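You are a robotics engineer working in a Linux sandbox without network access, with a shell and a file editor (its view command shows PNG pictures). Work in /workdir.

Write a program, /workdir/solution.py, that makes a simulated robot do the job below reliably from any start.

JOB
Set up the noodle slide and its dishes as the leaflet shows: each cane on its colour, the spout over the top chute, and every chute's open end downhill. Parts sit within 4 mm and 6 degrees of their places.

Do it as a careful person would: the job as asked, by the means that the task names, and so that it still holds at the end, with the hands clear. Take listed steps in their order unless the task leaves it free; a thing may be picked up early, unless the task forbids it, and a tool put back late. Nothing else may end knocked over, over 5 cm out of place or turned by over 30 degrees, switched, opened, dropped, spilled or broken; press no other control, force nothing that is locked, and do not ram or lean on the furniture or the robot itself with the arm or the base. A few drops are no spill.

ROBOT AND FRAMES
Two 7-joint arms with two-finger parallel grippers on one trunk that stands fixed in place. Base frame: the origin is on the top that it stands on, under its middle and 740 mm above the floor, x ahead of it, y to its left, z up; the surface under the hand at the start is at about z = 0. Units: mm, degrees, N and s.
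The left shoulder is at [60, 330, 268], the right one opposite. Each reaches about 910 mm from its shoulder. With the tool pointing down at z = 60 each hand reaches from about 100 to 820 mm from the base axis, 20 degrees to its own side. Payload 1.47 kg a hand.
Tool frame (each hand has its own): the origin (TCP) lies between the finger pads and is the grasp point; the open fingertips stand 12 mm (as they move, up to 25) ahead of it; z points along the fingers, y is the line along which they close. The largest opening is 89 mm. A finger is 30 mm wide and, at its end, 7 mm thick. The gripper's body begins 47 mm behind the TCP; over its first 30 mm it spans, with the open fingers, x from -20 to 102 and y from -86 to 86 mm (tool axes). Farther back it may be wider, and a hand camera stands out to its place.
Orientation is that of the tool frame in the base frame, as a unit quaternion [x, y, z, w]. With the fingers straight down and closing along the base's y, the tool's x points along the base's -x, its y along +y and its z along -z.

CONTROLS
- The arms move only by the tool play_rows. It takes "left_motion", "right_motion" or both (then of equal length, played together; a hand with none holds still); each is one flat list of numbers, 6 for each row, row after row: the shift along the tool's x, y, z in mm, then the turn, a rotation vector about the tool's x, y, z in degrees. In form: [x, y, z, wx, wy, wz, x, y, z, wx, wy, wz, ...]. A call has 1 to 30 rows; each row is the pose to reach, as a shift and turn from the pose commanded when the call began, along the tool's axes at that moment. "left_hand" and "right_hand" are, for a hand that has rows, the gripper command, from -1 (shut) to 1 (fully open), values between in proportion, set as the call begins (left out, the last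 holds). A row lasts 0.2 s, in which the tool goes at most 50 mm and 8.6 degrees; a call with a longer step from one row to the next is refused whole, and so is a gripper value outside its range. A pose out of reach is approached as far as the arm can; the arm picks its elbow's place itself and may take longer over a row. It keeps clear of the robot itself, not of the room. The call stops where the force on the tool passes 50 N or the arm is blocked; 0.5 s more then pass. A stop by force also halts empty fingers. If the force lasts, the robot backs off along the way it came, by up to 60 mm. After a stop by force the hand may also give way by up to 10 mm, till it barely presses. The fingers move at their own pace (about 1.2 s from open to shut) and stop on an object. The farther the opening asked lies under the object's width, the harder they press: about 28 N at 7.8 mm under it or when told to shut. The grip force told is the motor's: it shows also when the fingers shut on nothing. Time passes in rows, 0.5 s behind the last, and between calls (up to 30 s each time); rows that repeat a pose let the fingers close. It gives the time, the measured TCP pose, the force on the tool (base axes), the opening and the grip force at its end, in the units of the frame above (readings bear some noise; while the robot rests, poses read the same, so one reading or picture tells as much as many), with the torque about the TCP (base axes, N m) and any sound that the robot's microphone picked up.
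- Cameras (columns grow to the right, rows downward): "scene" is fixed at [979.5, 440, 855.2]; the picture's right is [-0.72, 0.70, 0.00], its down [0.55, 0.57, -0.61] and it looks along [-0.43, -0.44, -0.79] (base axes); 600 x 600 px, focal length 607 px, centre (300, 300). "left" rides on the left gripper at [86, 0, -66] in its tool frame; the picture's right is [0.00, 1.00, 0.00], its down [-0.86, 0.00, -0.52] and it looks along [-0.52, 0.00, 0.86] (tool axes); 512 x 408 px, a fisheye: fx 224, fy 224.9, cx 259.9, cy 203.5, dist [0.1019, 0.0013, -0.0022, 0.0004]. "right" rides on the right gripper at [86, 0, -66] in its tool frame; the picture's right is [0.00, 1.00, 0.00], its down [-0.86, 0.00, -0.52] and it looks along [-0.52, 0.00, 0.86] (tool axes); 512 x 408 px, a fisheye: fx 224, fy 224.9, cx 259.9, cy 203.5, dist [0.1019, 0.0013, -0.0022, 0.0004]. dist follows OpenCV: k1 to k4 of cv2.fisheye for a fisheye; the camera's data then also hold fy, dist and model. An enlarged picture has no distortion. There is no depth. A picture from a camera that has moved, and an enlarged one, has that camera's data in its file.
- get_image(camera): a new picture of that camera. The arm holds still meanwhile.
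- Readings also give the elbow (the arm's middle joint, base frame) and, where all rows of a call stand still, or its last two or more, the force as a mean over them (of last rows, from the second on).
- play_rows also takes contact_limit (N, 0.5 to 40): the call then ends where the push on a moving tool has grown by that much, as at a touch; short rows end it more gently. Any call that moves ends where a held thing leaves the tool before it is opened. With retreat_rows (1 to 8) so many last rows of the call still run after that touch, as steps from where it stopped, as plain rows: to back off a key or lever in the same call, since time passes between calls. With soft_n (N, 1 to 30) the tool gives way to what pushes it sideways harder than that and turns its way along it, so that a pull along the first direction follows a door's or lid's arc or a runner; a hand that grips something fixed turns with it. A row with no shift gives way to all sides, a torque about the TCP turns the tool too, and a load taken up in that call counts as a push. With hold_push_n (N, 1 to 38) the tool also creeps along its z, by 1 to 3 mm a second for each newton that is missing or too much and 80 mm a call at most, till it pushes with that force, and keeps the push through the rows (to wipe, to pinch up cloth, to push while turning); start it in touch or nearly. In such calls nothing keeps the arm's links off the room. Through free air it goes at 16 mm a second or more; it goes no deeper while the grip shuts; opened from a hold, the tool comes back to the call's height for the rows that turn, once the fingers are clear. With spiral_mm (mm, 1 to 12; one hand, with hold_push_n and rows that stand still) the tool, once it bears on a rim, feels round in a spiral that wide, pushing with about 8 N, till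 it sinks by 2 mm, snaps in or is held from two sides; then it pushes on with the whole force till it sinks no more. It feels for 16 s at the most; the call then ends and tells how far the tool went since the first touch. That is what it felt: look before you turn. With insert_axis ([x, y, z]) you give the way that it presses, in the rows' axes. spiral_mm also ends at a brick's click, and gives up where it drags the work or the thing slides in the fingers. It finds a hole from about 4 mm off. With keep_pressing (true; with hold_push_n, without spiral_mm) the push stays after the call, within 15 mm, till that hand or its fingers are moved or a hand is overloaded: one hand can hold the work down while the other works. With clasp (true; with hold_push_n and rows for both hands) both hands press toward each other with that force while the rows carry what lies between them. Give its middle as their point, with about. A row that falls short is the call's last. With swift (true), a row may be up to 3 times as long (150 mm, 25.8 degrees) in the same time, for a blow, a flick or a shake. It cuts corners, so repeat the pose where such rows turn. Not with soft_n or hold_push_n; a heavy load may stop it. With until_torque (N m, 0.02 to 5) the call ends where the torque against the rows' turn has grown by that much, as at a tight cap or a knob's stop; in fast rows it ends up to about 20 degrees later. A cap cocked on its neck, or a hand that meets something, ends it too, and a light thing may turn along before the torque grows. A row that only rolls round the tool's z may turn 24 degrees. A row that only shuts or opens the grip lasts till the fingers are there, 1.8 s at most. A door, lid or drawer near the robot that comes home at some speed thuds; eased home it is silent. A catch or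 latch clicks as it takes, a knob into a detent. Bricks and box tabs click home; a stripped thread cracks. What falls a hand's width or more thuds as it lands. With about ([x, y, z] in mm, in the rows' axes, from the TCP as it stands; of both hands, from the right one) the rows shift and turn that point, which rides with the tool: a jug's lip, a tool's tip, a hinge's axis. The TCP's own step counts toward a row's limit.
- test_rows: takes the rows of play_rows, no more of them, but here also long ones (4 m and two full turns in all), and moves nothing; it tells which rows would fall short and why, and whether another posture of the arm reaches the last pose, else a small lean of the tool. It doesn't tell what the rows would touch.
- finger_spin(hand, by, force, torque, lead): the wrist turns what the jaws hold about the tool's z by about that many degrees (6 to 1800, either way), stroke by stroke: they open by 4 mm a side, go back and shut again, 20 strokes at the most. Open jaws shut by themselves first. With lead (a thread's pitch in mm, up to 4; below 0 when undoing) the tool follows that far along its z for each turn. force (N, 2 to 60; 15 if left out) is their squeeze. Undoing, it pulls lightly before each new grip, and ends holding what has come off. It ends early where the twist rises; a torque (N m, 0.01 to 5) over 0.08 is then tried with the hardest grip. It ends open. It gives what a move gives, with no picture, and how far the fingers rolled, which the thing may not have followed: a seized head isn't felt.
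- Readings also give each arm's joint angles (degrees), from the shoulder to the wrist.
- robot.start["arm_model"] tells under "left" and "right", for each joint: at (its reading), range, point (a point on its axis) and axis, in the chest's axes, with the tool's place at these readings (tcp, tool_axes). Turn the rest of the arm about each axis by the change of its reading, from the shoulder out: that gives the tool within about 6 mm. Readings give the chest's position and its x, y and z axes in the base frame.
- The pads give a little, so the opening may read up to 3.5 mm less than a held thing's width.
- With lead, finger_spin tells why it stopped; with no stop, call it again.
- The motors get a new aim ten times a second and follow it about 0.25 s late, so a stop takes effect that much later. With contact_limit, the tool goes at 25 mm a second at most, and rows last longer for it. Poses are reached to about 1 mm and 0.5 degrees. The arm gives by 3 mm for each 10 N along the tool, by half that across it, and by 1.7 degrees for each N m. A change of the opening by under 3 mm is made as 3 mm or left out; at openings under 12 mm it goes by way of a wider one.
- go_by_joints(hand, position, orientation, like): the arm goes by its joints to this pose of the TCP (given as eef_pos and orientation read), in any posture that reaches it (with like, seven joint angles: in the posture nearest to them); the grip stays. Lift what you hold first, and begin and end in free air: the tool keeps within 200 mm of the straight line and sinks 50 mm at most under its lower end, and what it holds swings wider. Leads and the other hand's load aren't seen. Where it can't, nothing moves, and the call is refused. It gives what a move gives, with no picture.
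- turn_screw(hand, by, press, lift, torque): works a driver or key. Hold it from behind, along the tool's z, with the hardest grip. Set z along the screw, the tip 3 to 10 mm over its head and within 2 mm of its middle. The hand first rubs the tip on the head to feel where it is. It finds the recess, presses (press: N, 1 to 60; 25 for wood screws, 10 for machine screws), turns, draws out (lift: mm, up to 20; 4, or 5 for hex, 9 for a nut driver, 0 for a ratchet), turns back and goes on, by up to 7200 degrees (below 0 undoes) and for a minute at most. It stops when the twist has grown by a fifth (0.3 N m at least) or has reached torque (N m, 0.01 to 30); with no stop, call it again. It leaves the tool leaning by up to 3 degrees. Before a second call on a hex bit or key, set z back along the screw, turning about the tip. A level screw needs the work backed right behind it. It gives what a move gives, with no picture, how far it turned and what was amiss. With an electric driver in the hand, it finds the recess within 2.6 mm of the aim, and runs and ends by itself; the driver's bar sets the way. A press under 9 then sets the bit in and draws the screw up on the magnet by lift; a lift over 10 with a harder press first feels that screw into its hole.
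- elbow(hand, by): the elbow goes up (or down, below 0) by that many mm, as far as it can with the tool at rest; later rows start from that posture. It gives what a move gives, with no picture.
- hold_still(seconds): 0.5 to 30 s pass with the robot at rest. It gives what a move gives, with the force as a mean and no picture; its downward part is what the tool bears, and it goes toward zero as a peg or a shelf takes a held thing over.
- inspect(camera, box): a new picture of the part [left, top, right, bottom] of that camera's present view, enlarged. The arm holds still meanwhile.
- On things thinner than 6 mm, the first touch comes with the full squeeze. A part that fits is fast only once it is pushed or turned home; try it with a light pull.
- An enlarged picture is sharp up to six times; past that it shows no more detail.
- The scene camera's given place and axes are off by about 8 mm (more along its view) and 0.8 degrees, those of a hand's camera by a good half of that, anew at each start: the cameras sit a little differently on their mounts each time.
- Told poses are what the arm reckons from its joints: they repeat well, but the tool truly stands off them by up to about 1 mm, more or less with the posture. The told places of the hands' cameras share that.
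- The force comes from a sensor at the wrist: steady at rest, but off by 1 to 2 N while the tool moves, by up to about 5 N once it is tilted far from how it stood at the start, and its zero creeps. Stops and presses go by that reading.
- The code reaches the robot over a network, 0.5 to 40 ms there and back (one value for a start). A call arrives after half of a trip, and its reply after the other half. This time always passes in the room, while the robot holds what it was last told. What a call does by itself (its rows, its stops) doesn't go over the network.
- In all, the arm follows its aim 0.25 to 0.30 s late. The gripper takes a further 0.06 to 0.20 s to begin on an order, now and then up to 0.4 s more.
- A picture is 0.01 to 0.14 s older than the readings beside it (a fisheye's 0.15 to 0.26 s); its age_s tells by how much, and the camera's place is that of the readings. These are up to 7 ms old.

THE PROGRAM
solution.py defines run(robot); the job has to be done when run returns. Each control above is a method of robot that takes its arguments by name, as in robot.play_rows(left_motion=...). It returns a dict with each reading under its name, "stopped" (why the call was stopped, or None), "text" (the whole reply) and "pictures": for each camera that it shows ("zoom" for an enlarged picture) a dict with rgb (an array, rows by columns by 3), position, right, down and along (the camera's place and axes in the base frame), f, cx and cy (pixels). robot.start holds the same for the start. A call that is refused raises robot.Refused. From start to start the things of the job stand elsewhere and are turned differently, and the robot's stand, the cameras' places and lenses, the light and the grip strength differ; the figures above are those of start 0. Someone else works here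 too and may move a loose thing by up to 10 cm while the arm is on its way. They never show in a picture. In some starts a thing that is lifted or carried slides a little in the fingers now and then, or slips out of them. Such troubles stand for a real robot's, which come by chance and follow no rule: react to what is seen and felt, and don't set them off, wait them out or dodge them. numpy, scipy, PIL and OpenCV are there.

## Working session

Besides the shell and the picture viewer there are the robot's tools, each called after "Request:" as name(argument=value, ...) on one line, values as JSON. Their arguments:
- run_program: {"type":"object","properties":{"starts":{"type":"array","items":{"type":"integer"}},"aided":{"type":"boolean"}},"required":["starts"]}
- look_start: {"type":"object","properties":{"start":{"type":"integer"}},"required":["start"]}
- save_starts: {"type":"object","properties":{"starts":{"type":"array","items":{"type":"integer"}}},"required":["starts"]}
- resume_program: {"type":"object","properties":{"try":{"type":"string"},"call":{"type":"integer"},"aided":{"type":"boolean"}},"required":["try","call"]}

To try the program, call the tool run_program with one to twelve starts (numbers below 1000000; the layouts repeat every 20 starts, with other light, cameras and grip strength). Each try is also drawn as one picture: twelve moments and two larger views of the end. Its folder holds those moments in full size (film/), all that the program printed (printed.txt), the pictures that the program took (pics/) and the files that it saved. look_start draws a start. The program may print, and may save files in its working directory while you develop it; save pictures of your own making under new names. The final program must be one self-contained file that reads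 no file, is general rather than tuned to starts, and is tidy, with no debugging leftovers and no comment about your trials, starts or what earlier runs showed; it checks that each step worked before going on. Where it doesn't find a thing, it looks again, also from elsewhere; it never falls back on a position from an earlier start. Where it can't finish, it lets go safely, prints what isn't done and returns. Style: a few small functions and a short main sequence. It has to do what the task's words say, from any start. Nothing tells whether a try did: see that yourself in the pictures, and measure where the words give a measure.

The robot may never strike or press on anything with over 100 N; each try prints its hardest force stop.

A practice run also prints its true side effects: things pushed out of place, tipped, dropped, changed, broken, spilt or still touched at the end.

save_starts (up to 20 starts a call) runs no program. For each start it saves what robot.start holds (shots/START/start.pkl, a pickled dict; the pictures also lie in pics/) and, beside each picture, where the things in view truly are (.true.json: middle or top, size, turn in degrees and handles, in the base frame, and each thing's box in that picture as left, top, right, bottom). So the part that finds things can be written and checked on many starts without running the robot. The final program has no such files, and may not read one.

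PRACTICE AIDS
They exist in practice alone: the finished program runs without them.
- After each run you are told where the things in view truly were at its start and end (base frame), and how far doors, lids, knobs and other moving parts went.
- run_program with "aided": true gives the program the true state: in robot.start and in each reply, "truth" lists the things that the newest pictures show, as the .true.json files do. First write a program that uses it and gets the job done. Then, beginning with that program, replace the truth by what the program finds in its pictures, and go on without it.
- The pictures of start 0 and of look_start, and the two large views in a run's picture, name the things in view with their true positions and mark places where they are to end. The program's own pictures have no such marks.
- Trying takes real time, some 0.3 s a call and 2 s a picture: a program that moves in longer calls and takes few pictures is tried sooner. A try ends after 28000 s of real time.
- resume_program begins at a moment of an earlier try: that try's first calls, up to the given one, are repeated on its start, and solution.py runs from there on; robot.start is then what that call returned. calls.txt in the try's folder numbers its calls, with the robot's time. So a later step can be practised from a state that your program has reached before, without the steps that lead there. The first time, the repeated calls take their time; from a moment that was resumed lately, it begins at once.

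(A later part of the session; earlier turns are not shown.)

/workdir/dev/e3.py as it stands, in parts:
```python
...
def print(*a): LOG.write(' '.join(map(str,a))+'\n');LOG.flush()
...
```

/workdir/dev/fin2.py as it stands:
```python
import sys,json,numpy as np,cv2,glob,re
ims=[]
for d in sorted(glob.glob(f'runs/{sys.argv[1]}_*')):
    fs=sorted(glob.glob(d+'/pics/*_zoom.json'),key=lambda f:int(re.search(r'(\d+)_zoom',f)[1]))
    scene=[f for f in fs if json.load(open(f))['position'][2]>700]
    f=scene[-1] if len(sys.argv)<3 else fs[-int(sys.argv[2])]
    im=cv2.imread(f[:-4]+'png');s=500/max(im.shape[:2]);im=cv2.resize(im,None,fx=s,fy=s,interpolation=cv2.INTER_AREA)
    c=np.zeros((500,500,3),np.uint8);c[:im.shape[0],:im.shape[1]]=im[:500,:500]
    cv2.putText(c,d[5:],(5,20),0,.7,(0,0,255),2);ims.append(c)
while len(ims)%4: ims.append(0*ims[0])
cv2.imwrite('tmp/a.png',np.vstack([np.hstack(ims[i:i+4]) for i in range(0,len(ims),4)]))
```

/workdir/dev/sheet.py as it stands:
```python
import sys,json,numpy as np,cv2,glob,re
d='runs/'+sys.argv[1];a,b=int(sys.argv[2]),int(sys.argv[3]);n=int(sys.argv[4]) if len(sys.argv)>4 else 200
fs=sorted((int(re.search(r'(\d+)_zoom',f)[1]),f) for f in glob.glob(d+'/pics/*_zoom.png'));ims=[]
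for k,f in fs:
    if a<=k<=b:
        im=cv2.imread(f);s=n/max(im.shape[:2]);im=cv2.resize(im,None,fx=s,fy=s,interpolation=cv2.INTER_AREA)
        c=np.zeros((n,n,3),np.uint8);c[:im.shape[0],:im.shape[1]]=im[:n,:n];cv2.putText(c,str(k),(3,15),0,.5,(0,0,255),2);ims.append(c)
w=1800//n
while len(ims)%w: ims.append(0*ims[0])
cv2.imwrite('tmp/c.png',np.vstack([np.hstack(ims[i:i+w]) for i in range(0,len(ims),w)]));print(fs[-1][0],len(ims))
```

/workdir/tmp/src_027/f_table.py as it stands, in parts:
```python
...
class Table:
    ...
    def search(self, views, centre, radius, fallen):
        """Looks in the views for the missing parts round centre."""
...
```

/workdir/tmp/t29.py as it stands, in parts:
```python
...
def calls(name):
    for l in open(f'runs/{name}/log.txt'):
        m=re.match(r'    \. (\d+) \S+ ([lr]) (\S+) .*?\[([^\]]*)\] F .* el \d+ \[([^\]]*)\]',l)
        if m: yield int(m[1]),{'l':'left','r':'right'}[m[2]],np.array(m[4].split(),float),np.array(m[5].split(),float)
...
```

View /workdir/tmp/b.png

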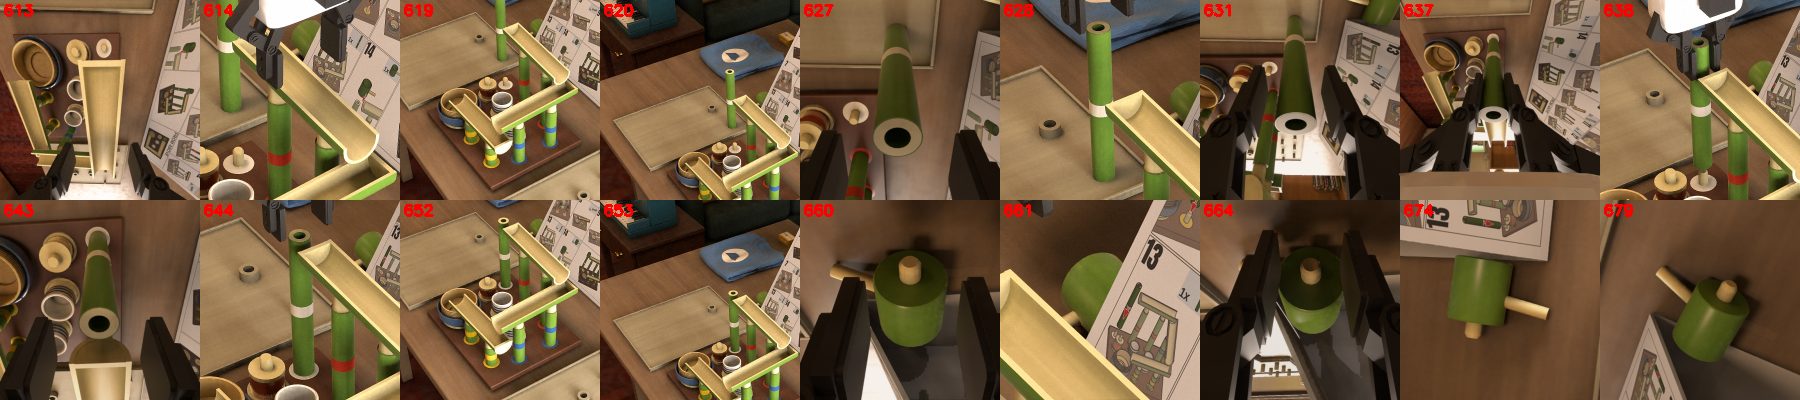

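View /workdir/tmp/c.png

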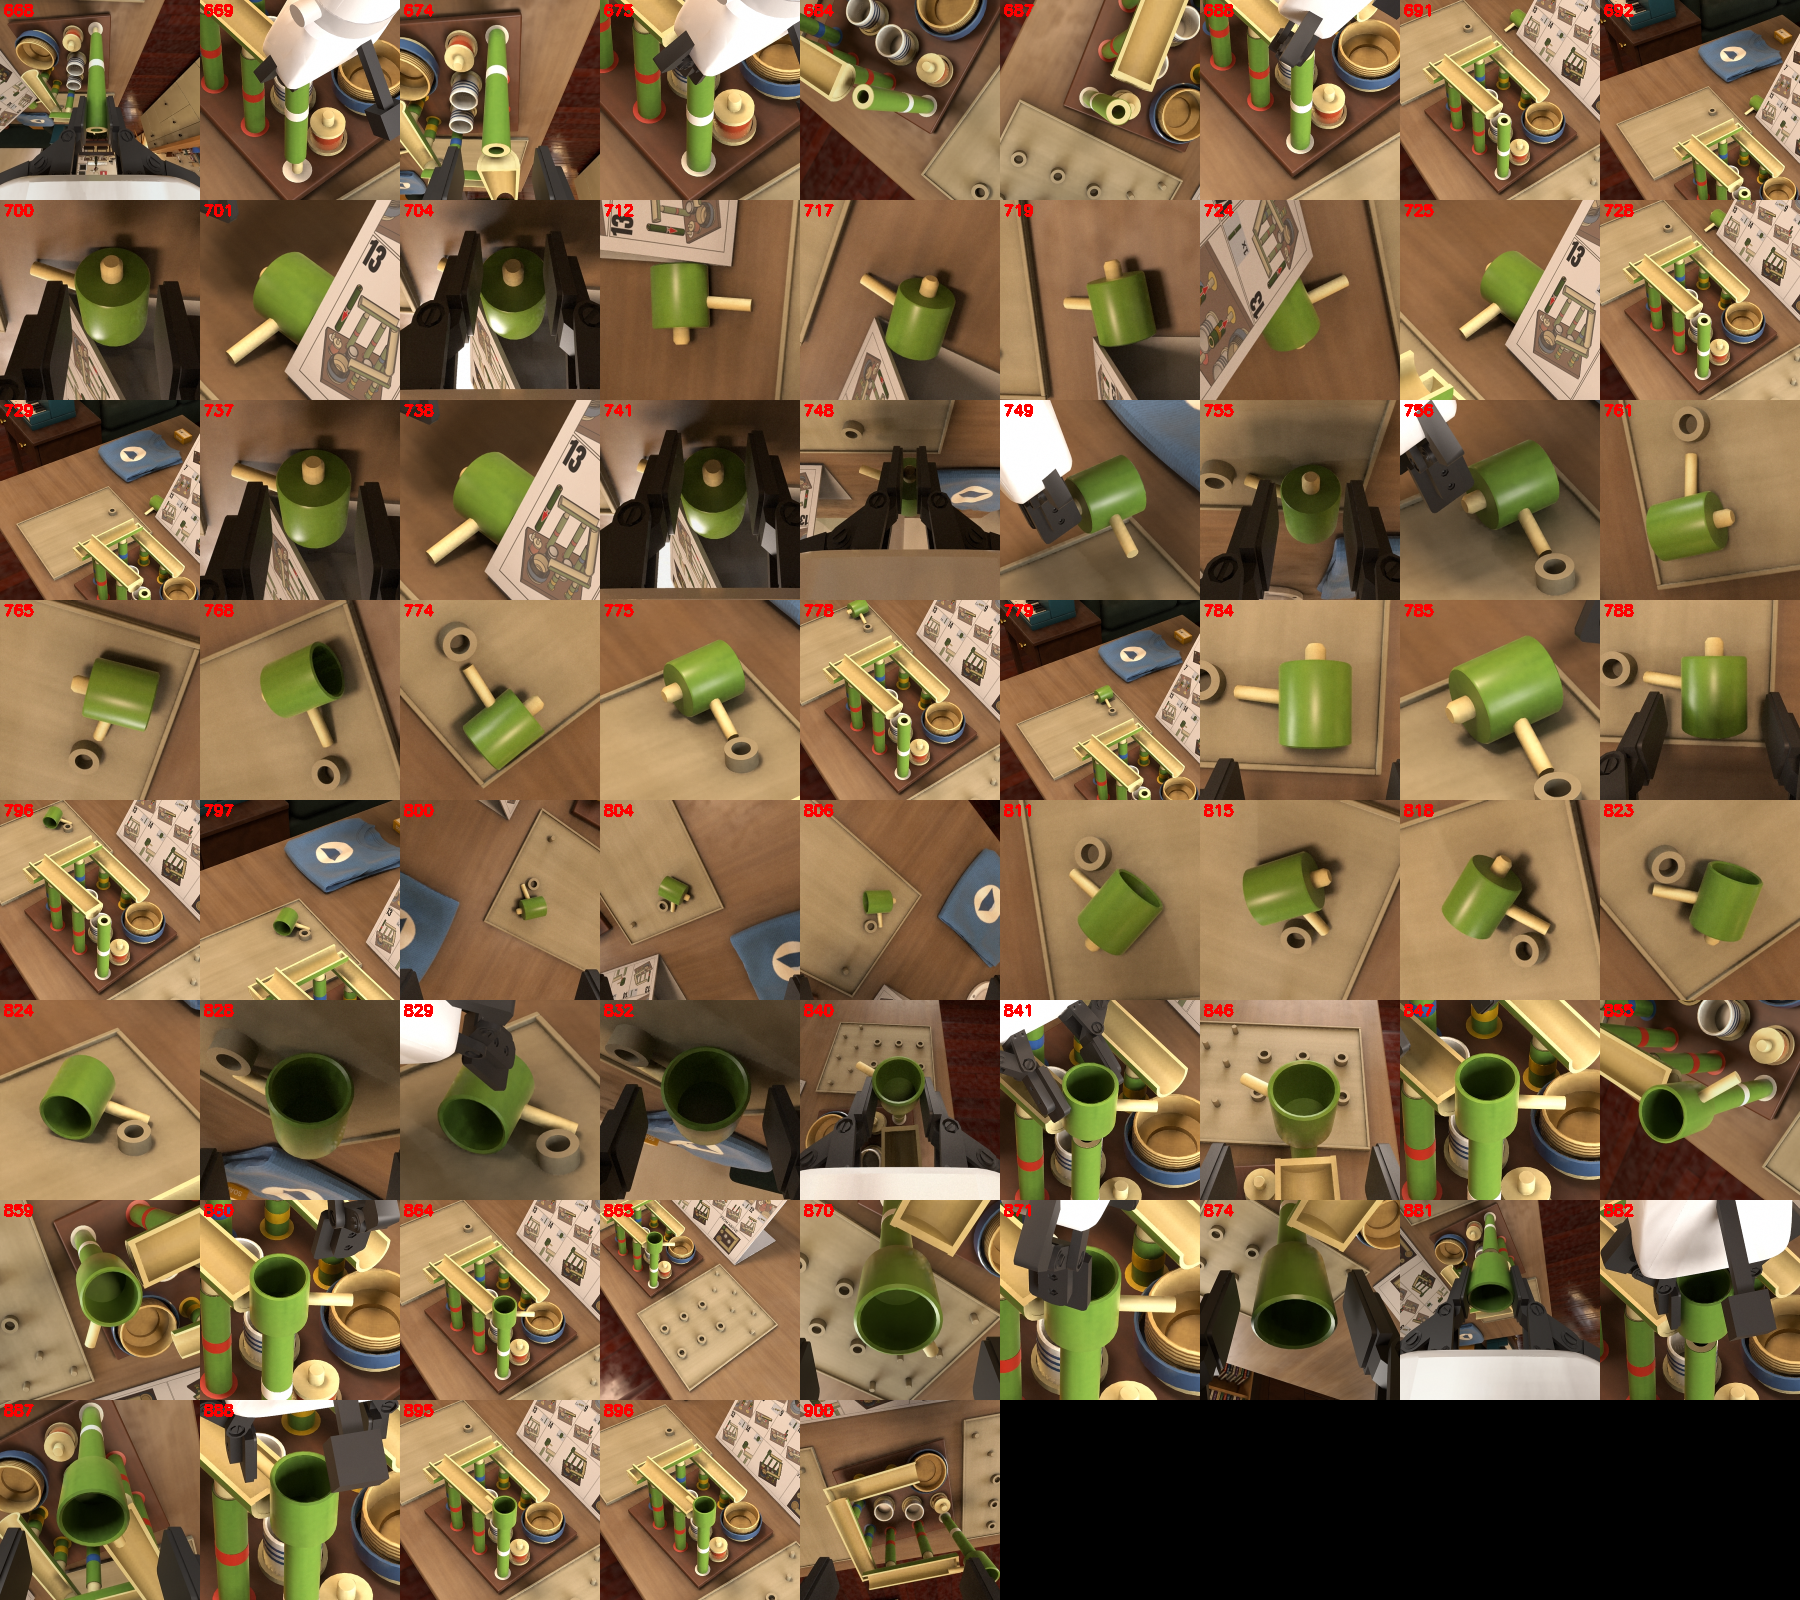

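View /workdir/tmp/a.png

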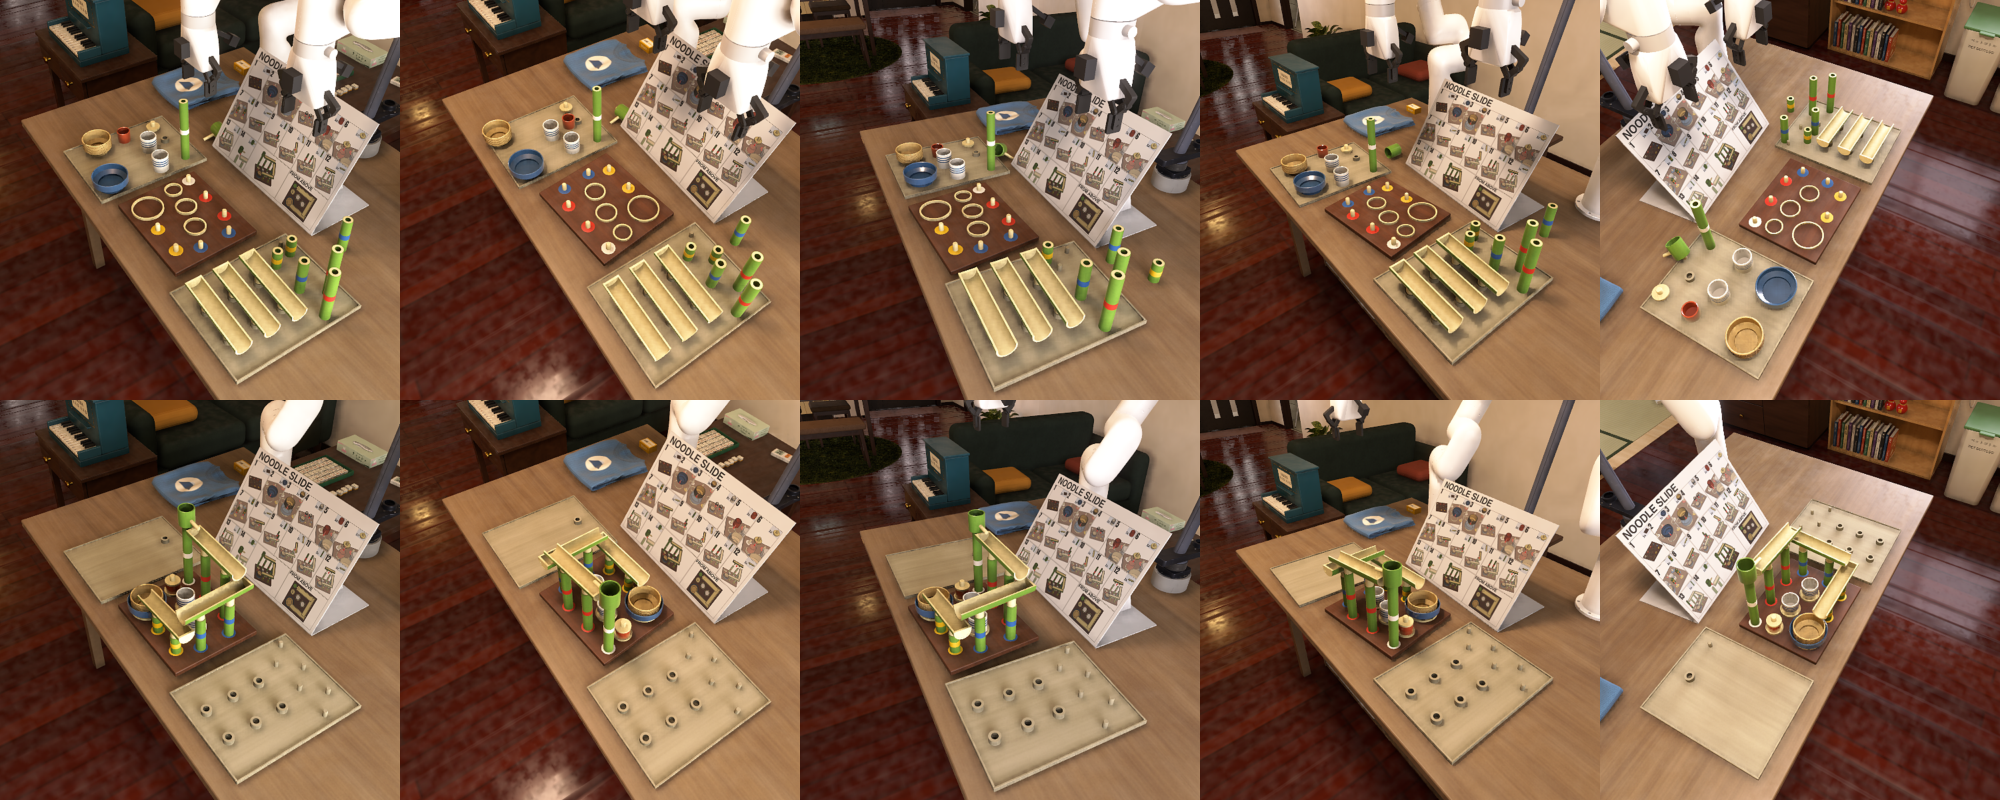

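```bash
cd /workdir; python3 - <<'E'
import glob,re
for st,ks in ((105,(660,664,699,703,795)),(95,(700,704,741,788))):
    d=f'runs/027_start{st}'
    ps=sorted(int(re.search(r'(\d+)_zoom',f)[1]) for f in glob.glob(d+'/pics/*_zoom.png'))
    L=open(d+'/calls.txt').read().splitlines()
    ins=[i for i,l in enumerate(L) if 'inspect' in l]
    print(st,len(ps),len(ins))
    for k in ks:
        i=ins[ps.index(k)];print(k,' | '.join(L[i-2:i+7]))
E
ls runs/027_start105/pics | grep -v zoom | tr '\n' ' ' | cut -c1-900
```

```text
105 261 261
660 607 1047.5 s go_by_joints | 608 1049.4 s play_rows | 609 1049.5 s inspect | 610 1049.5 s inspect | 611 1051.6 s play_rows | 612 1054.4 s play_rows | 613 1054.4 s inspect | 614 1056.6 s play_rows | 615 1058.3 s play_rows
664 611 1051.6 s play_rows | 612 1054.4 s play_rows | 613 1054.4 s inspect | 614 1056.6 s play_rows | 615 1058.3 s play_rows | 616 1059.2 s go_by_joints | 617 1060.8 s go_by_joints | 618 1062.6 s go_by_joints | 619 1064.3 s go_by_joints
699 644 1127.7 s go_by_joints | 645 1129.7 s play_rows | 646 1129.8 s inspect | 647 1129.8 s inspect | 648 1132.1 s play_rows | 649 1134.9 s play_rows | 650 1134.9 s inspect | 651 1137.3 s play_rows | 652 1139.0 s play_rows
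703 648 1132.1 s play_rows | 649 1134.9 s play_rows | 650 1134.9 s inspect | 651 1137.3 s play_rows | 652 1139.0 s play_rows | 653 1139.9 s go_by_joints | 654 1141.6 s go_by_joints | 655 1143.4 s go_by_joints | 656 1145.0 s go_by_joints
795 738 1292.8 s go_by_joints | 739 1294.8 s play_rows | 740 1294.8 s inspect | 741 1294.8 s inspect | 742 1297.6 s play_rows | 743 1299.2 s go_by_joints | 744 1301.0 s go_by_joints | 745 1302.1 s play_rows | 746 1302.2 s inspect
95 265 265
700 647 1119.0 s go_by_joints | 648 1121.0 s play_rows | 649 1121.0 s inspect | 650 1121.1 s inspect | 651 1123.2 s play_rows | 652 1126.0 s play_rows | 653 1126.1 s inspect | 654 1128.4 s play_rows | 655 1130.1 s play_rows
704 651 1123.2 s play_rows | 652 1126.0 s play_rows | 653 1126.1 s inspect | 654 1128.4 s play_rows | 655 1130.1 s play_rows | 656 1131.5 s go_by_joints | 657 1133.2 s go_by_joints | 658 1134.9 s go_by_joints | 659 1136.3 s go_by_joints
741 687 1198.9 s play_rows | 688 1201.7 s play_rows | 689 1201.7 s inspect | 690 1203.7 s play_rows | 691 1205.4 s play_rows | 692 1209.1 s play_rows | 693 1211.7 s play_rows | 694 1212.6 s play_rows | 695 1214.2 s play_rows
788 733 1271.7 s play_rows | 734 1274.5 s play_rows | 735 1274.5 s inspect | 736 1276.4 s play_rows | 737 1278.2 s play_rows | 738 1283.9 s play_rows | 739 1284.7 s play_rows | 740 1285.8 s go_by_joints | 741 1287.6 s go_by_joints
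000_left.json 000_left.png 000_right.json 000_right.png 000_scene.json 000_scene.png 
```

```bash
cd /workdir; cp solution.py tmp/solution_027_final.py
./build
```

```text
1839 solution.py
```

Request:
run_program(starts=[105,95,84,88,101,103,109,110,113,116,117,118], aided=false)

```text
start 105: the program ran to its end; ended at 1461 s after 801 calls; force stops 0; side effects: none; picture: runs/028_start105/film.png
truly, at the start (base frame, mm): noodle slide base middle [569.0, -20.0, 18.0], turned 91.0 degrees; basin middle [663.0, -239.0, 23.0], turned 17.0 degrees; draining basket middle [629.0, -392.0, 28.0], turned 1.0 degrees; dipping cup middle [520.0, -227.0, 29.0], turned -117.0 degrees; dipping cup middle [506.0, -318.0, 29.0], turned -71.0 degrees; ginger pot middle [545.0, -395.0, 22.0], turned 90.0 degrees; pot lid middle [450.0, -395.0, 20.0], turned 90.0 degrees; yellow banded cane middle [426.0, 204.0, 31.0], turned -152.0 degrees; yellow banded cane middle [475.0, 215.0, 31.0], turned 90.0 degrees; bamboo chute middle [675.0, 275.0, 36.0], turned 90.0 degrees; blue banded cane middle [313.0, 254.0, 48.0], turned 146.0 degrees; blue banded cane middle [475.0, 295.0, 54.0], turned 90.0 degrees; bamboo chute middle [607.0, 275.0, 36.0], turned 90.0 degrees; red banded cane middle [430.0, 335.0, 76.0], turned 90.0 degrees; red banded cane middle [475.0, 375.0, 76.0], turned 90.0 degrees; bamboo chute middle [539.0, 275.0, 36.0], turned 90.0 degrees
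truly, at the end (base frame, mm): noodle slide base middle [569.0, -20.0, 18.0], turned 92.0 degrees; basin middle [632.0, -96.0, 33.0], turned 99.0 degrees; draining basket middle [632.0, -96.0, 42.0], turned -148.0 degrees; dipping cup middle [550.0, -48.0, 39.0], turned 60.0 degrees; dipping cup middle [567.0, 22.0, 39.0], turned 5.0 degrees; ginger pot middle [545.0, -118.0, 32.0], turned -140.0 degrees; pot lid middle [545.0, -118.0, 55.0], turned -151.0 degrees; yellow banded cane middle [643.0, 60.0, 41.0], turned -134.0 degrees; yellow banded cane middle [646.0, -20.0, 41.0], turned -45.0 degrees; bamboo chute middle [645.0, 20.0, 83.0], turned -89.0 degrees; blue banded cane middle [591.0, 83.0, 64.0], turned -23.0 degrees; blue banded cane middle [511.0, 81.0, 64.0], turned -180.0 degrees; bamboo chute middle [489.0, -12.0, 173.0], turned 91.0 degrees; red banded cane middle [489.0, -52.0, 86.0], turned -53.0 degrees; red banded cane middle [487.0, 28.0, 86.0], turned 71.0 degrees; bamboo chute middle [551.0, 82.0, 128.0], turned 1.0 degrees
spout: the fingers did not get hold of it
spout: the fingers did not get hold of it
The noodle slide is set up.

start 95: the program ran to its end; ended at 1443 s after 798 calls; force stops 0; side effects: none; picture: runs/028_start95/film.png
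truly, at the start (base frame, mm): noodle slide base middle [552.0, -19.0, 18.0], turned -84.0 degrees; basin middle [666.0, -236.0, 23.0], turned -169.0 degrees; draining basket middle [682.0, -386.0, 28.0], turned -79.0 degrees; dipping cup middle [521.0, -238.0, 29.0], turned -5.0 degrees; dipping cup middle [545.0, -315.0, 29.0], turned 90.0 degrees; ginger pot middle [480.0, -327.0, 22.0], turned -108.0 degrees; pot lid middle [450.0, -395.0, 20.0], turned 90.0 degrees; yellow banded cane middle [430.0, 255.0, 31.0], turned 169.0 degrees; yellow banded cane middle [475.0, 215.0, 31.0], turned 90.0 degrees; bamboo chute middle [675.0, 275.0, 36.0], turned 90.0 degrees; blue banded cane middle [348.0, 243.0, 48.0], turned -173.0 degrees; blue banded cane middle [475.0, 295.0, 54.0], turned 90.0 degrees; bamboo chute middle [607.0, 275.0, 36.0], turned 90.0 degrees; red banded cane middle [430.0, 335.0, 76.0], turned 90.0 degrees; red banded cane middle [475.0, 375.0, 76.0], turned 90.0 degrees; bamboo chute middle [539.0, 275.0, 36.0], turned 90.0 degrees
truly, at the end (base frame, mm): noodle slide base middle [552.0, -19.0, 18.0], turned -84.0 degrees; basin middle [485.0, 52.0, 33.0], turned -80.0 degrees; draining basket middle [484.0, 52.0, 42.0], turned -29.0 degrees; dipping cup middle [569.0, 12.0, 39.0], turned -36.0 degrees; dipping cup middle [557.0, -60.0, 39.0], turned 12.0 degrees; ginger pot middle [570.0, 82.0, 32.0], turned -57.0 degrees; pot lid middle [570.0, 82.0, 55.0], turned -142.0 degrees; yellow banded cane middle [476.0, -25.0, 41.0], turned 6.0 degrees; yellow banded cane middle [484.0, -104.0, 41.0], turned 165.0 degrees; bamboo chute middle [480.0, -64.0, 83.0], turned 96.0 degrees; blue banded cane middle [538.0, -123.0, 64.0], turned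 180.0 degrees; blue banded cane middle [617.0, -115.0, 64.0], turned -57.0 degrees; bamboo chute middle [578.0, -119.0, 128.0], turned -174.0 degrees; red banded cane middle [637.0, -60.0, 86.0], turned 81.0 degrees; red banded cane middle [629.0, 19.0, 86.0], turned -140.0 degrees; bamboo chute middle [633.0, -20.0, 173.0], turned -84.0 degrees
lid: it was not where it had been seen
spout: the fingers did not get hold of it
The noodle slide is set up.

start 84: the program ran to its end; ended at 1276 s after 767 calls; force stops 0; side effects: none; picture: runs/028_start84/film.png
truly, at the start (base frame, mm): noodle slide base middle [592.0, -64.0, 18.0], turned 95.0 degrees; basin middle [650.0, -305.0, 23.0], turned 90.0 degrees; draining basket middle [650.0, -425.0, 28.0], turned 90.0 degrees; dipping cup middle [545.0, -285.0, 29.0], turned 90.0 degrees; dipping cup middle [561.0, -358.0, 29.0], turned 89.0 degrees; ginger pot middle [561.0, -425.0, 22.0], turned 171.0 degrees; pot lid middle [450.0, -445.0, 20.0], turned 90.0 degrees; yellow banded cane middle [302.0, 267.0, 25.0], turned 65.0 degrees; yellow banded cane middle [487.0, 130.0, 31.0], turned -116.0 degrees; bamboo chute middle [675.0, 225.0, 36.0], turned 90.0 degrees; blue banded cane middle [350.0, 183.0, 48.0], turned -34.0 degrees; blue banded cane middle [475.0, 245.0, 54.0], turned 90.0 degrees; bamboo chute middle [607.0, 225.0, 36.0], turned 90.0 degrees; red banded cane middle [430.0, 285.0, 76.0], turned 90.0 degrees; red banded cane middle [475.0, 325.0, 76.0], turned 90.0 degrees; bamboo chute middle [539.0, 225.0, 36.0], turned 90.0 degrees
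truly, at the end (base frame, mm): noodle slide base middle [592.0, -64.0, 18.0], turned 95.0 degrees; basin middle [660.0, -136.0, 33.0], turned -13.0 degrees; draining basket middle [660.0, -137.0, 42.0], turned -145.0 degrees; dipping cup middle [575.0, -94.0, 39.0], turned -25.0 degrees; dipping cup middle [589.0, -22.0, 39.0], turned -79.0 degrees; ginger pot middle [574.0, -165.0, 32.0], turned -43.0 degrees; pot lid middle [574.0, -165.0, 55.0], turned 165.0 degrees; yellow banded cane middle [669.0, -59.0, 41.0], turned 110.0 degrees; yellow banded cane middle [662.0, 20.0, 41.0], turned 135.0 degrees; bamboo chute middle [666.0, -20.0, 83.0], turned -85.0 degrees; blue banded cane middle [608.0, 39.0, 64.0], turned 146.0 degrees; blue banded cane middle [528.0, 32.0, 64.0], turned 168.0 degrees; bamboo chute middle [568.0, 36.0, 128.0], turned 5.0 degrees; red banded cane middle [508.0, -21.0, 86.0], turned 8.0 degrees; red banded cane middle [515.0, -101.0, 86.0], turned -56.0 degrees; bamboo chute middle [512.0, -61.0, 173.0], turned 95.0 degrees
chute: it was not where it had been seen
chute: it was not where it had been seen
spout: it was not where it had been seen
The noodle slide is set up.

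start 88: the program ran to its end; ended at 1149 s after 653 calls; force stops 0; side effects: none; picture: runs/028_start88/film.png
truly, at the start (base frame, mm): noodle slide base middle [549.0, -22.0, 18.0], turned -83.0 degrees; basin middle [658.0, -266.0, 23.0], turned 87.0 degrees; draining basket middle [652.0, -385.0, 28.0], turned 87.0 degrees; dipping cup middle [568.0, -231.0, 29.0], turned 154.0 degrees; dipping cup middle [550.0, -320.0, 29.0], turned 87.0 degrees; ginger pot middle [531.0, -422.0, 22.0], turned 144.0 degrees; pot lid middle [451.0, -396.0, 20.0], turned 87.0 degrees; yellow banded cane middle [436.0, 197.0, 31.0], turned 88.0 degrees; yellow banded cane middle [475.0, 215.0, 31.0], turned 90.0 degrees; bamboo chute middle [675.0, 275.0, 36.0], turned 90.0 degrees; blue banded cane middle [277.0, 297.0, 48.0], turned 47.0 degrees; blue banded cane middle [475.0, 295.0, 54.0], turned 90.0 degrees; bamboo chute middle [607.0, 275.0, 36.0], turned 90.0 degrees; red banded cane middle [430.0, 335.0, 76.0], turned 90.0 degrees; red banded cane middle [475.0, 375.0, 76.0], turned 90.0 degrees; bamboo chute middle [539.0, 275.0, 36.0], turned 90.0 degrees
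truly, at the end (base frame, mm): noodle slide base middle [549.0, -22.0, 18.0], turned -83.0 degrees; basin middle [478.0, 47.0, 33.0], turned -173.0 degrees; draining basket middle [478.0, 46.0, 42.0], turned 79.0 degrees; dipping cup middle [565.0, 8.0, 39.0], turned -149.0 degrees; dipping cup middle [554.0, -63.0, 39.0], turned 107.0 degrees; ginger pot middle [564.0, 79.0, 32.0], turned -64.0 degrees; pot lid middle [564.0, 79.0, 55.0], turned 71.0 degrees; yellow banded cane middle [482.0, -109.0, 41.0], turned 100.0 degrees; yellow banded cane middle [472.0, -30.0, 41.0], turned 37.0 degrees; bamboo chute middle [477.0, -70.0, 83.0], turned 97.0 degrees; blue banded cane middle [537.0, -126.0, 64.0], turned 11.0 degrees; blue banded cane middle [616.0, -116.0, 64.0], turned -55.0 degrees; bamboo chute middle [577.0, -121.0, 128.0], turned -173.0 degrees; red banded cane middle [635.0, -61.0, 86.0], turned -49.0 degrees; red banded cane middle [624.0, 18.0, 86.0], turned -9.0 degrees; bamboo chute middle [630.0, -22.0, 173.0], turned -82.0 degrees
The noodle slide is set up.

start 101: the program ran to its end; ended at 1198 s after 704 calls; force stops 0; side effects: none; picture: runs/028_start101/film.png
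truly, at the start (base frame, mm): noodle slide base middle [598.0, -27.0, 18.0], turned 93.0 degrees; basin middle [650.0, -255.0, 23.0], turned 90.0 degrees; draining basket middle [670.0, -386.0, 28.0], turned 100.0 degrees; dipping cup middle [545.0, -235.0, 29.0], turned 90.0 degrees; dipping cup middle [562.0, -337.0, 29.0], turned 170.0 degrees; ginger pot middle [542.0, -415.0, 22.0], turned 52.0 degrees; pot lid middle [450.0, -395.0, 20.0], turned 90.0 degrees; yellow banded cane middle [415.0, 189.0, 31.0], turned -146.0 degrees; yellow banded cane middle [475.0, 215.0, 31.0], turned 90.0 degrees; bamboo chute middle [675.0, 275.0, 36.0], turned 90.0 degrees; blue banded cane middle [268.0, 276.0, 48.0], turned -68.0 degrees; blue banded cane middle [475.0, 295.0, 54.0], turned 90.0 degrees; bamboo chute middle [607.0, 275.0, 36.0], turned 90.0 degrees; red banded cane middle [430.0, 335.0, 76.0], turned 90.0 degrees; red banded cane middle [475.0, 375.0, 76.0], turned 90.0 degrees; bamboo chute middle [539.0, 275.0, 36.0], turned 90.0 degrees
truly, at the end (base frame, mm): noodle slide base middle [598.0, -27.0, 18.0], turned 93.0 degrees; basin middle [664.0, -100.0, 33.0], turned 49.0 degrees; draining basket middle [664.0, -100.0, 42.0], turned 17.0 degrees; dipping cup middle [597.0, 15.0, 39.0], turned 79.0 degrees; dipping cup middle [580.0, -56.0, 39.0], turned -139.0 degrees; ginger pot middle [577.0, -126.0, 32.0], turned 0.0 degrees; pot lid middle [577.0, -126.0, 55.0], turned -105.0 degrees; yellow banded cane middle [676.0, -25.0, 41.0], turned -142.0 degrees; yellow banded cane middle [671.0, 55.0, 41.0], turned 25.0 degrees; bamboo chute middle [674.0, 15.0, 83.0], turned -87.0 degrees; blue banded cane middle [618.0, 77.0, 64.0], turned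 82.0 degrees; blue banded cane middle [539.0, 72.0, 64.0], turned 147.0 degrees; bamboo chute middle [518.0, -21.0, 173.0], turned 93.0 degrees; red banded cane middle [520.0, -61.0, 86.0], turned 159.0 degrees; red banded cane middle [516.0, 19.0, 86.0], turned 112.0 degrees; bamboo chute middle [578.0, 74.0, 128.0], turned 3.0 degrees
The noodle slide is set up.

start 103: the program ran to its end; ended at 1381 s after 785 calls; force stops 0; side effects: none; picture: runs/028_start103/film.png
truly, at the start (base frame, mm): noodle slide base middle [570.0, -15.0, 18.0], turned 97.0 degrees; basin middle [650.0, -255.0, 23.0], turned 90.0 degrees; draining basket middle [647.0, -392.0, 28.0], turned 43.0 degrees; dipping cup middle [521.0, -247.0, 29.0], turned 107.0 degrees; dipping cup middle [545.0, -315.0, 29.0], turned 90.0 degrees; ginger pot middle [519.0, -383.0, 22.0], turned -126.0 degrees; pot lid middle [450.0, -395.0, 20.0], turned 90.0 degrees; yellow banded cane middle [428.0, 237.0, 31.0], turned 175.0 degrees; yellow banded cane middle [475.0, 215.0, 31.0], turned 90.0 degrees; bamboo chute middle [675.0, 275.0, 36.0], turned 90.0 degrees; blue banded cane middle [318.0, 286.0, 48.0], turned -88.0 degrees; blue banded cane middle [475.0, 295.0, 54.0], turned 90.0 degrees; bamboo chute middle [607.0, 275.0, 36.0], turned 90.0 degrees; red banded cane middle [430.0, 335.0, 76.0], turned 90.0 degrees; red banded cane middle [475.0, 375.0, 76.0], turned 90.0 degrees; bamboo chute middle [539.0, 275.0, 36.0], turned 90.0 degrees
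truly, at the end (base frame, mm): noodle slide base middle [570.0, -15.0, 18.0], turned 97.0 degrees; basin middle [641.0, -85.0, 33.0], turned 56.0 degrees; draining basket middle [641.0, -85.0, 42.0], turned 176.0 degrees; dipping cup middle [566.0, 26.0, 39.0], turned 134.0 degrees; dipping cup middle [554.0, -45.0, 39.0], turned 161.0 degrees; ginger pot middle [555.0, -116.0, 32.0], turned -109.0 degrees; pot lid middle [556.0, -116.0, 55.0], turned 141.0 degrees; yellow banded cane middle [638.0, 71.0, 41.0], turned 174.0 degrees; yellow banded cane middle [647.0, -9.0, 41.0], turned -27.0 degrees; bamboo chute middle [643.0, 31.0, 83.0], turned -84.0 degrees; blue banded cane middle [584.0, 89.0, 64.0], turned 46.0 degrees; blue banded cane middle [504.0, 80.0, 64.0], turned 151.0 degrees; bamboo chute middle [490.0, -15.0, 173.0], turned 97.0 degrees; red banded cane middle [494.0, -55.0, 86.0], turned -130.0 degrees; red banded cane middle [485.0, 25.0, 86.0], turned 47.0 degrees; bamboo chute middle [544.0, 84.0, 128.0], turned 6.0 degrees
spout: the fingers did not get hold of it
The noodle slide is set up.

start 109: the program ran to its end; ended at 1097 s after 641 calls; force stops 0; side effects: none; picture: runs/028_start109/film.png
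truly, at the start (base frame, mm): noodle slide base middle [566.0, -59.0, 18.0], turned 92.0 degrees; basin middle [656.0, -300.0, 23.0], turned -14.0 degrees; draining basket middle [646.0, -443.0, 28.0], turned -106.0 degrees; dipping cup middle [524.0, -306.0, 29.0], turned -86.0 degrees; dipping cup middle [533.0, -371.0, 29.0], turned 85.0 degrees; ginger pot middle [552.0, -446.0, 22.0], turned -50.0 degrees; pot lid middle [431.0, -442.0, 20.0], turned 85.0 degrees; yellow banded cane middle [331.0, 236.0, 25.0], turned -138.0 degrees; yellow banded cane middle [488.0, 136.0, 31.0], turned -175.0 degrees; bamboo chute middle [670.0, 238.0, 36.0], turned 93.0 degrees; blue banded cane middle [407.0, 240.0, 54.0], turned 141.0 degrees; blue banded cane middle [479.0, 230.0, 54.0], turned 119.0 degrees; bamboo chute middle [602.0, 235.0, 36.0], turned 93.0 degrees; red banded cane middle [423.0, 287.0, 76.0], turned 93.0 degrees; red banded cane middle [466.0, 329.0, 76.0], turned 93.0 degrees; bamboo chute middle [534.0, 232.0, 36.0], turned 93.0 degrees
truly, at the end (base frame, mm): noodle slide base middle [566.0, -59.0, 18.0], turned 92.0 degrees; basin middle [630.0, -134.0, 33.0], turned 72.0 degrees; draining basket middle [629.0, -134.0, 42.0], turned -8.0 degrees; dipping cup middle [548.0, -87.0, 39.0], turned 80.0 degrees; dipping cup middle [565.0, -16.0, 39.0], turned -169.0 degrees; ginger pot middle [543.0, -158.0, 32.0], turned -84.0 degrees; pot lid middle [543.0, -158.0, 55.0], turned 47.0 degrees; yellow banded cane middle [643.0, -58.0, 41.0], turned -82.0 degrees; yellow banded cane middle [641.0, 22.0, 41.0], turned -80.0 degrees; bamboo chute middle [486.0, -51.0, 173.0], turned 92.0 degrees; blue banded cane middle [588.0, 44.0, 64.0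], turned 85.0 degrees; blue banded cane middle [508.0, 42.0, 64.0], turned -158.0 degrees; bamboo chute middle [642.0, -18.0, 83.0], turned -88.0 degrees; red banded cane middle [484.0, -11.0, 86.0], turned 49.0 degrees; red banded cane middle [487.0, -91.0, 86.0], turned 46.0 degrees; bamboo chute middle [548.0, 43.0, 128.0], turned 2.0 degrees
The noodle slide is set up.

start 110: the program ran to its end; ended at 1481 s after 858 calls; force stops 0; side effects: none; picture: runs/028_start110/film.png
truly, at the start (base frame, mm): noodle slide base middle [555.0, -34.0, 18.0], turned -177.0 degrees; basin middle [587.0, -251.0, 23.0], turned 92.0 degrees; draining basket middle [619.0, -397.0, 28.0], turned 148.0 degrees; dipping cup middle [482.0, -235.0, 29.0], turned 92.0 degrees; dipping cup middle [485.0, -315.0, 29.0], turned 92.0 degrees; ginger pot middle [469.0, -410.0, 22.0], turned 41.0 degrees; pot lid middle [321.0, -384.0, 15.0], turned -41.0 degrees; yellow banded cane middle [361.0, 229.0, 31.0], turned 22.0 degrees; yellow banded cane middle [502.0, 168.0, 31.0], turned 70.0 degrees; bamboo chute middle [625.0, 275.0, 36.0], turned 90.0 degrees; blue banded cane middle [259.0, 333.0, 48.0], turned 112.0 degrees; blue banded cane middle [439.0, 322.0, 54.0], turned -75.0 degrees; bamboo chute middle [557.0, 275.0, 36.0], turned 90.0 degrees; red banded cane middle [380.0, 335.0, 76.0], turned 90.0 degrees; red banded cane middle [425.0, 375.0, 76.0], turned 90.0 degrees; bamboo chute middle [497.0, 317.0, 35.0], turned 92.0 degrees
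truly, at the end (base frame, mm): noodle slide base middle [555.0, -34.0, 18.0], turned -177.0 degrees; basin middle [630.0, 30.0, 33.0], turned 26.0 degrees; draining basket middle [630.0, 30.0, 42.0], turned -75.0 degrees; dipping cup middle [585.0, -53.0, 39.0], turned 58.0 degrees; dipping cup middle [514.0, -36.0, 39.0], turned 155.0 degrees; ginger pot middle [655.0, -56.0, 32.0], turned -83.0 degrees; pot lid middle [655.0, -57.0, 55.0], turned -34.0 degrees; yellow banded cane middle [554.0, 43.0, 41.0], turned 128.0 degrees; yellow banded cane middle [474.0, 39.0, 41.0], turned 65.0 degrees; bamboo chute middle [514.0, 41.0, 83.0], turned 3.0 degrees; blue banded cane middle [452.0, -14.0, 64.0], turned 45.0 degrees; blue banded cane middle [456.0, -94.0, 64.0], turned 6.0 degrees; bamboo chute middle [454.0, -54.0, 128.0], turned 93.0 degrees; red banded cane middle [509.0, -116.0, 86.0], turned -146.0 degrees; red banded cane middle [589.0, -113.0, 86.0], turned -50.0 degrees; bamboo chute middle [549.0, -114.0, 173.0], turned -177.0 degrees
yellow cane: it slipped out of the fingers
white cane: it slipped out of the fingers
The noodle slide is set up.

start 113: the program ran to its end; ended at 1189 s after 707 calls; force stops 0; side effects: none; picture: runs/028_start113/film.png
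truly, at the start (base frame, mm): noodle slide base middle [508.0, -72.0, 18.0], turned -85.0 degrees; basin middle [622.0, -319.0, 23.0], turned 1.0 degrees; draining basket middle [600.0, -425.0, 28.0], turned 90.0 degrees; dipping cup middle [509.0, -277.0, 29.0], turned -136.0 degrees; dipping cup middle [495.0, -365.0, 29.0], turned 90.0 degrees; ginger pot middle [457.0, -429.0, 22.0], turned -86.0 degrees; pot lid middle [400.0, -445.0, 20.0], turned 90.0 degrees; yellow banded cane middle [291.0, 185.0, 25.0], turned 82.0 degrees; yellow banded cane middle [372.0, 364.0, 25.0], turned -18.0 degrees; bamboo chute middle [631.0, 226.0, 36.0], turned 90.0 degrees; blue banded cane middle [372.0, 131.0, 54.0], turned 91.0 degrees; blue banded cane middle [434.0, 211.0, 54.0], turned 146.0 degrees; bamboo chute middle [564.0, 266.0, 35.0], turned -80.0 degrees; red banded cane middle [385.0, 284.0, 76.0], turned 90.0 degrees; red banded cane middle [430.0, 324.0, 76.0], turned 90.0 degrees; bamboo chute middle [495.0, 225.0, 36.0], turned 90.0 degrees
truly, at the end (base frame, mm): noodle slide base middle [508.0, -72.0, 18.0], turned -85.0 degrees; basin middle [441.0, -1.0, 33.0], turned -22.0 degrees; draining basket middle [441.0, -2.0, 42.0], turned 108.0 degrees; dipping cup middle [526.0, -43.0, 39.0], turned -127.0 degrees; dipping cup middle [512.0, -114.0, 39.0], turned 72.0 degrees; ginger pot middle [527.0, 28.0, 32.0], turned -97.0 degrees; pot lid middle [527.0, 28.0, 55.0], turned 85.0 degrees; yellow banded cane middle [432.0, -77.0, 41.0], turned 148.0 degrees; yellow banded cane middle [438.0, -157.0, 41.0], turned -59.0 degrees; bamboo chute middle [532.0, -173.0, 128.0], turned -175.0 degrees; blue banded cane middle [572.0, -169.0, 64.0],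 turned 126.0 degrees; blue banded cane middle [492.0, -176.0, 64.0], turned 178.0 degrees; bamboo chute middle [435.0, -117.0, 83.0], turned 94.0 degrees; red banded cane middle [585.0, -36.0, 86.0], turned -149.0 degrees; red banded cane middle [592.0, -115.0, 86.0], turned 102.0 degrees; bamboo chute middle [589.0, -75.0, 173.0], turned -85.0 degrees
yellow cane: it was not where it had been seen
The noodle slide is set up.

start 116: the program ran to its end; ended at 1333 s after 757 calls; force stops 0; side effects: none; picture: runs/028_start116/film.png
truly, at the start (base frame, mm): noodle slide base middle [550.0, -20.0, 18.0], turned 90.0 degrees; basin middle [635.0, -240.0, 23.0], turned 91.0 degrees; draining basket middle [671.0, -390.0, 28.0], turned 136.0 degrees; dipping cup middle [530.0, -221.0, 29.0], turned 91.0 degrees; dipping cup middle [531.0, -301.0, 29.0], turned 91.0 degrees; ginger pot middle [521.0, -366.0, 22.0], turned -63.0 degrees; pot lid middle [438.0, -383.0, 20.0], turned 91.0 degrees; yellow banded cane middle [455.0, 256.0, 31.0], turned -4.0 degrees; yellow banded cane middle [572.0, 133.0, 25.0], turned -178.0 degrees; bamboo chute middle [675.0, 275.0, 36.0], turned 90.0 degrees; blue banded cane middle [332.0, 330.0, 48.0], turned 174.0 degrees; blue banded cane middle [475.0, 295.0, 54.0], turned 90.0 degrees; bamboo chute middle [607.0, 275.0, 36.0], turned 90.0 degrees; red banded cane middle [430.0, 335.0, 76.0], turned 90.0 degrees; red banded cane middle [475.0, 375.0, 76.0], turned 90.0 degrees; bamboo chute middle [539.0, 275.0, 36.0], turned 90.0 degrees
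truly, at the end (base frame, mm): noodle slide base middle [549.0, -21.0, 18.0], turned 90.0 degrees; basin middle [610.0, -98.0, 33.0], turned 160.0 degrees; draining basket middle [610.0, -97.0, 42.0], turned -138.0 degrees; dipping cup middle [529.0, -49.0, 39.0], turned -115.0 degrees; dipping cup middle [550.0, 22.0, 39.0], turned 107.0 degrees; ginger pot middle [522.0, -119.0, 32.0], turned 80.0 degrees; pot lid middle [522.0, -119.0, 55.0], turned -72.0 degrees; yellow banded cane middle [626.0, -23.0, 41.0], turned -174.0 degrees; yellow banded cane middle [627.0, 57.0, 41.0], turned 108.0 degrees; bamboo chute middle [626.0, 17.0, 83.0], turned -90.0 degrees; blue banded cane middle [575.0, 81.0, 64.0], turned 76.0 degrees; blue banded cane middle [495.0, 82.0, 64.0], turned -125.0 degrees; bamboo chute middle [469.0, -11.0, 173.0], turned 90.0 degrees; red banded cane middle [469.0, -50.0, 86.0], turned -9.0 degrees; red banded cane middle [469.0, 30.0, 86.0], turned 61.0 degrees; bamboo chute middle [535.0, 82.0, 128.0], turned 0.0 degrees
chute: it slipped out of the fingers
chute: the left arm did not get through
The noodle slide is set up.

start 117: the program ran to its end; ended at 1223 s after 699 calls; force stops 0; side effects: none; picture: runs/028_start117/film.png
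truly, at the start (base frame, mm): noodle slide base middle [572.0, -14.0, 18.0], turned 91.0 degrees; basin middle [658.0, -261.0, 23.0], turned 91.0 degrees; draining basket middle [658.0, -405.0, 28.0], turned -33.0 degrees; dipping cup middle [519.0, -229.0, 29.0], turned 135.0 degrees; dipping cup middle [508.0, -331.0, 29.0], turned -173.0 degrees; ginger pot middle [521.0, -409.0, 22.0], turned -30.0 degrees; pot lid middle [442.0, -386.0, 20.0], turned -8.0 degrees; yellow banded cane middle [348.0, 292.0, 25.0], turned 15.0 degrees; yellow banded cane middle [475.0, 215.0, 31.0], turned 90.0 degrees; bamboo chute middle [675.0, 275.0, 36.0], turned 90.0 degrees; blue banded cane middle [416.0, 229.0, 54.0], turned -125.0 degrees; blue banded cane middle [475.0, 295.0, 54.0], turned 90.0 degrees; bamboo chute middle [607.0, 275.0, 36.0], turned 90.0 degrees; red banded cane middle [430.0, 335.0, 76.0], turned 90.0 degrees; red banded cane middle [475.0, 375.0, 76.0], turned 90.0 degrees; bamboo chute middle [539.0, 275.0, 36.0], turned 90.0 degrees
truly, at the end (base frame, mm): noodle slide base middle [572.0, -14.0, 18.0], turned 91.0 degrees; basin middle [635.0, -90.0, 33.0], turned -174.0 degrees; draining basket middle [635.0, -89.0, 42.0], turned 153.0 degrees; dipping cup middle [553.0, -43.0, 39.0], turned -141.0 degrees; dipping cup middle [571.0, 28.0, 39.0], turned -148.0 degrees; ginger pot middle [548.0, -113.0, 32.0], turned -55.0 degrees; pot lid middle [548.0, -113.0, 55.0], turned 135.0 degrees; yellow banded cane middle [647.0, 65.0, 41.0], turned 141.0 degrees; yellow banded cane middle [649.0, -14.0, 41.0], turned -170.0 degrees; bamboo chute middle [649.0, 25.0, 83.0], turned -89.0 degrees; blue banded cane middle [515.0, 86.0, 64.0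], turned 179.0 degrees; blue banded cane middle [595.0, 88.0, 64.0], turned -8.0 degrees; bamboo chute middle [492.0, -7.0, 173.0], turned 91.0 degrees; red banded cane middle [493.0, -46.0, 86.0], turned -125.0 degrees; red banded cane middle [491.0, 34.0, 86.0], turned 34.0 degrees; bamboo chute middle [555.0, 87.0, 128.0], turned 1.0 degrees
The noodle slide is set up.

start 118: the program ran to its end; ended at 1080 s after 637 calls; force stops 0; side effects: none; picture: runs/028_start118/film.png
truly, at the start (base frame, mm): noodle slide base middle [547.0, -68.0, 18.0], turned 98.0 degrees; basin middle [600.0, -305.0, 23.0], turned 90.0 degrees; draining basket middle [600.0, -425.0, 28.0], turned 90.0 degrees; dipping cup middle [495.0, -285.0, 29.0], turned 90.0 degrees; dipping cup middle [465.0, -373.0, 29.0], turned 66.0 degrees; ginger pot middle [496.0, -462.0, 22.0], turned -99.0 degrees; pot lid middle [379.0, -429.0, 20.0], turned -134.0 degrees; yellow banded cane middle [294.0, 240.0, 25.0], turned -155.0 degrees; yellow banded cane middle [425.0, 165.0, 31.0], turned 90.0 degrees; bamboo chute middle [625.0, 225.0, 36.0], turned 90.0 degrees; blue banded cane middle [377.0, 183.0, 54.0], turned 87.0 degrees; blue banded cane middle [426.0, 275.0, 54.0], turned 27.0 degrees; bamboo chute middle [557.0, 225.0, 36.0], turned 90.0 degrees; red banded cane middle [380.0, 285.0, 76.0], turned 90.0 degrees; red banded cane middle [425.0, 325.0, 76.0], turned 90.0 degrees; bamboo chute middle [489.0, 225.0, 36.0], turned 90.0 degrees
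truly, at the end (base frame, mm): noodle slide base middle [547.0, -68.0, 18.0], turned 98.0 degrees; basin middle [619.0, -136.0, 33.0], turned 65.0 degrees; draining basket middle [619.0, -136.0, 42.0], turned 37.0 degrees; dipping cup middle [542.0, -27.0, 39.0], turned 108.0 degrees; dipping cup middle [532.0, -99.0, 39.0], turned -13.0 degrees; ginger pot middle [535.0, -169.0, 32.0], turned -100.0 degrees; pot lid middle [535.0, -169.0, 55.0], turned -159.0 degrees; yellow banded cane middle [624.0, -59.0, 41.0], turned -6.0 degrees; yellow banded cane middle [613.0, 20.0, 41.0], turned 34.0 degrees; bamboo chute middle [467.0, -69.0, 173.0], turned 98.0 degrees; blue banded cane middle [479.0, 25.0, 64.0], turned -112.0 degrees; blue banded cane middle [558.0, 37.0, 64.0], turned -88.0 degrees; bamboo chute middle [518.0, 31.0, 128.0], turned 8.0 degrees; red banded cane middle [472.0, -109.0, 86.0], turned 57.0 degrees; red banded cane middle [461.0, -29.0, 86.0], turned 120.0 degrees; bamboo chute middle [618.0, -19.0, 83.0], turned -82.0 degrees
The noodle slide is set up.
```

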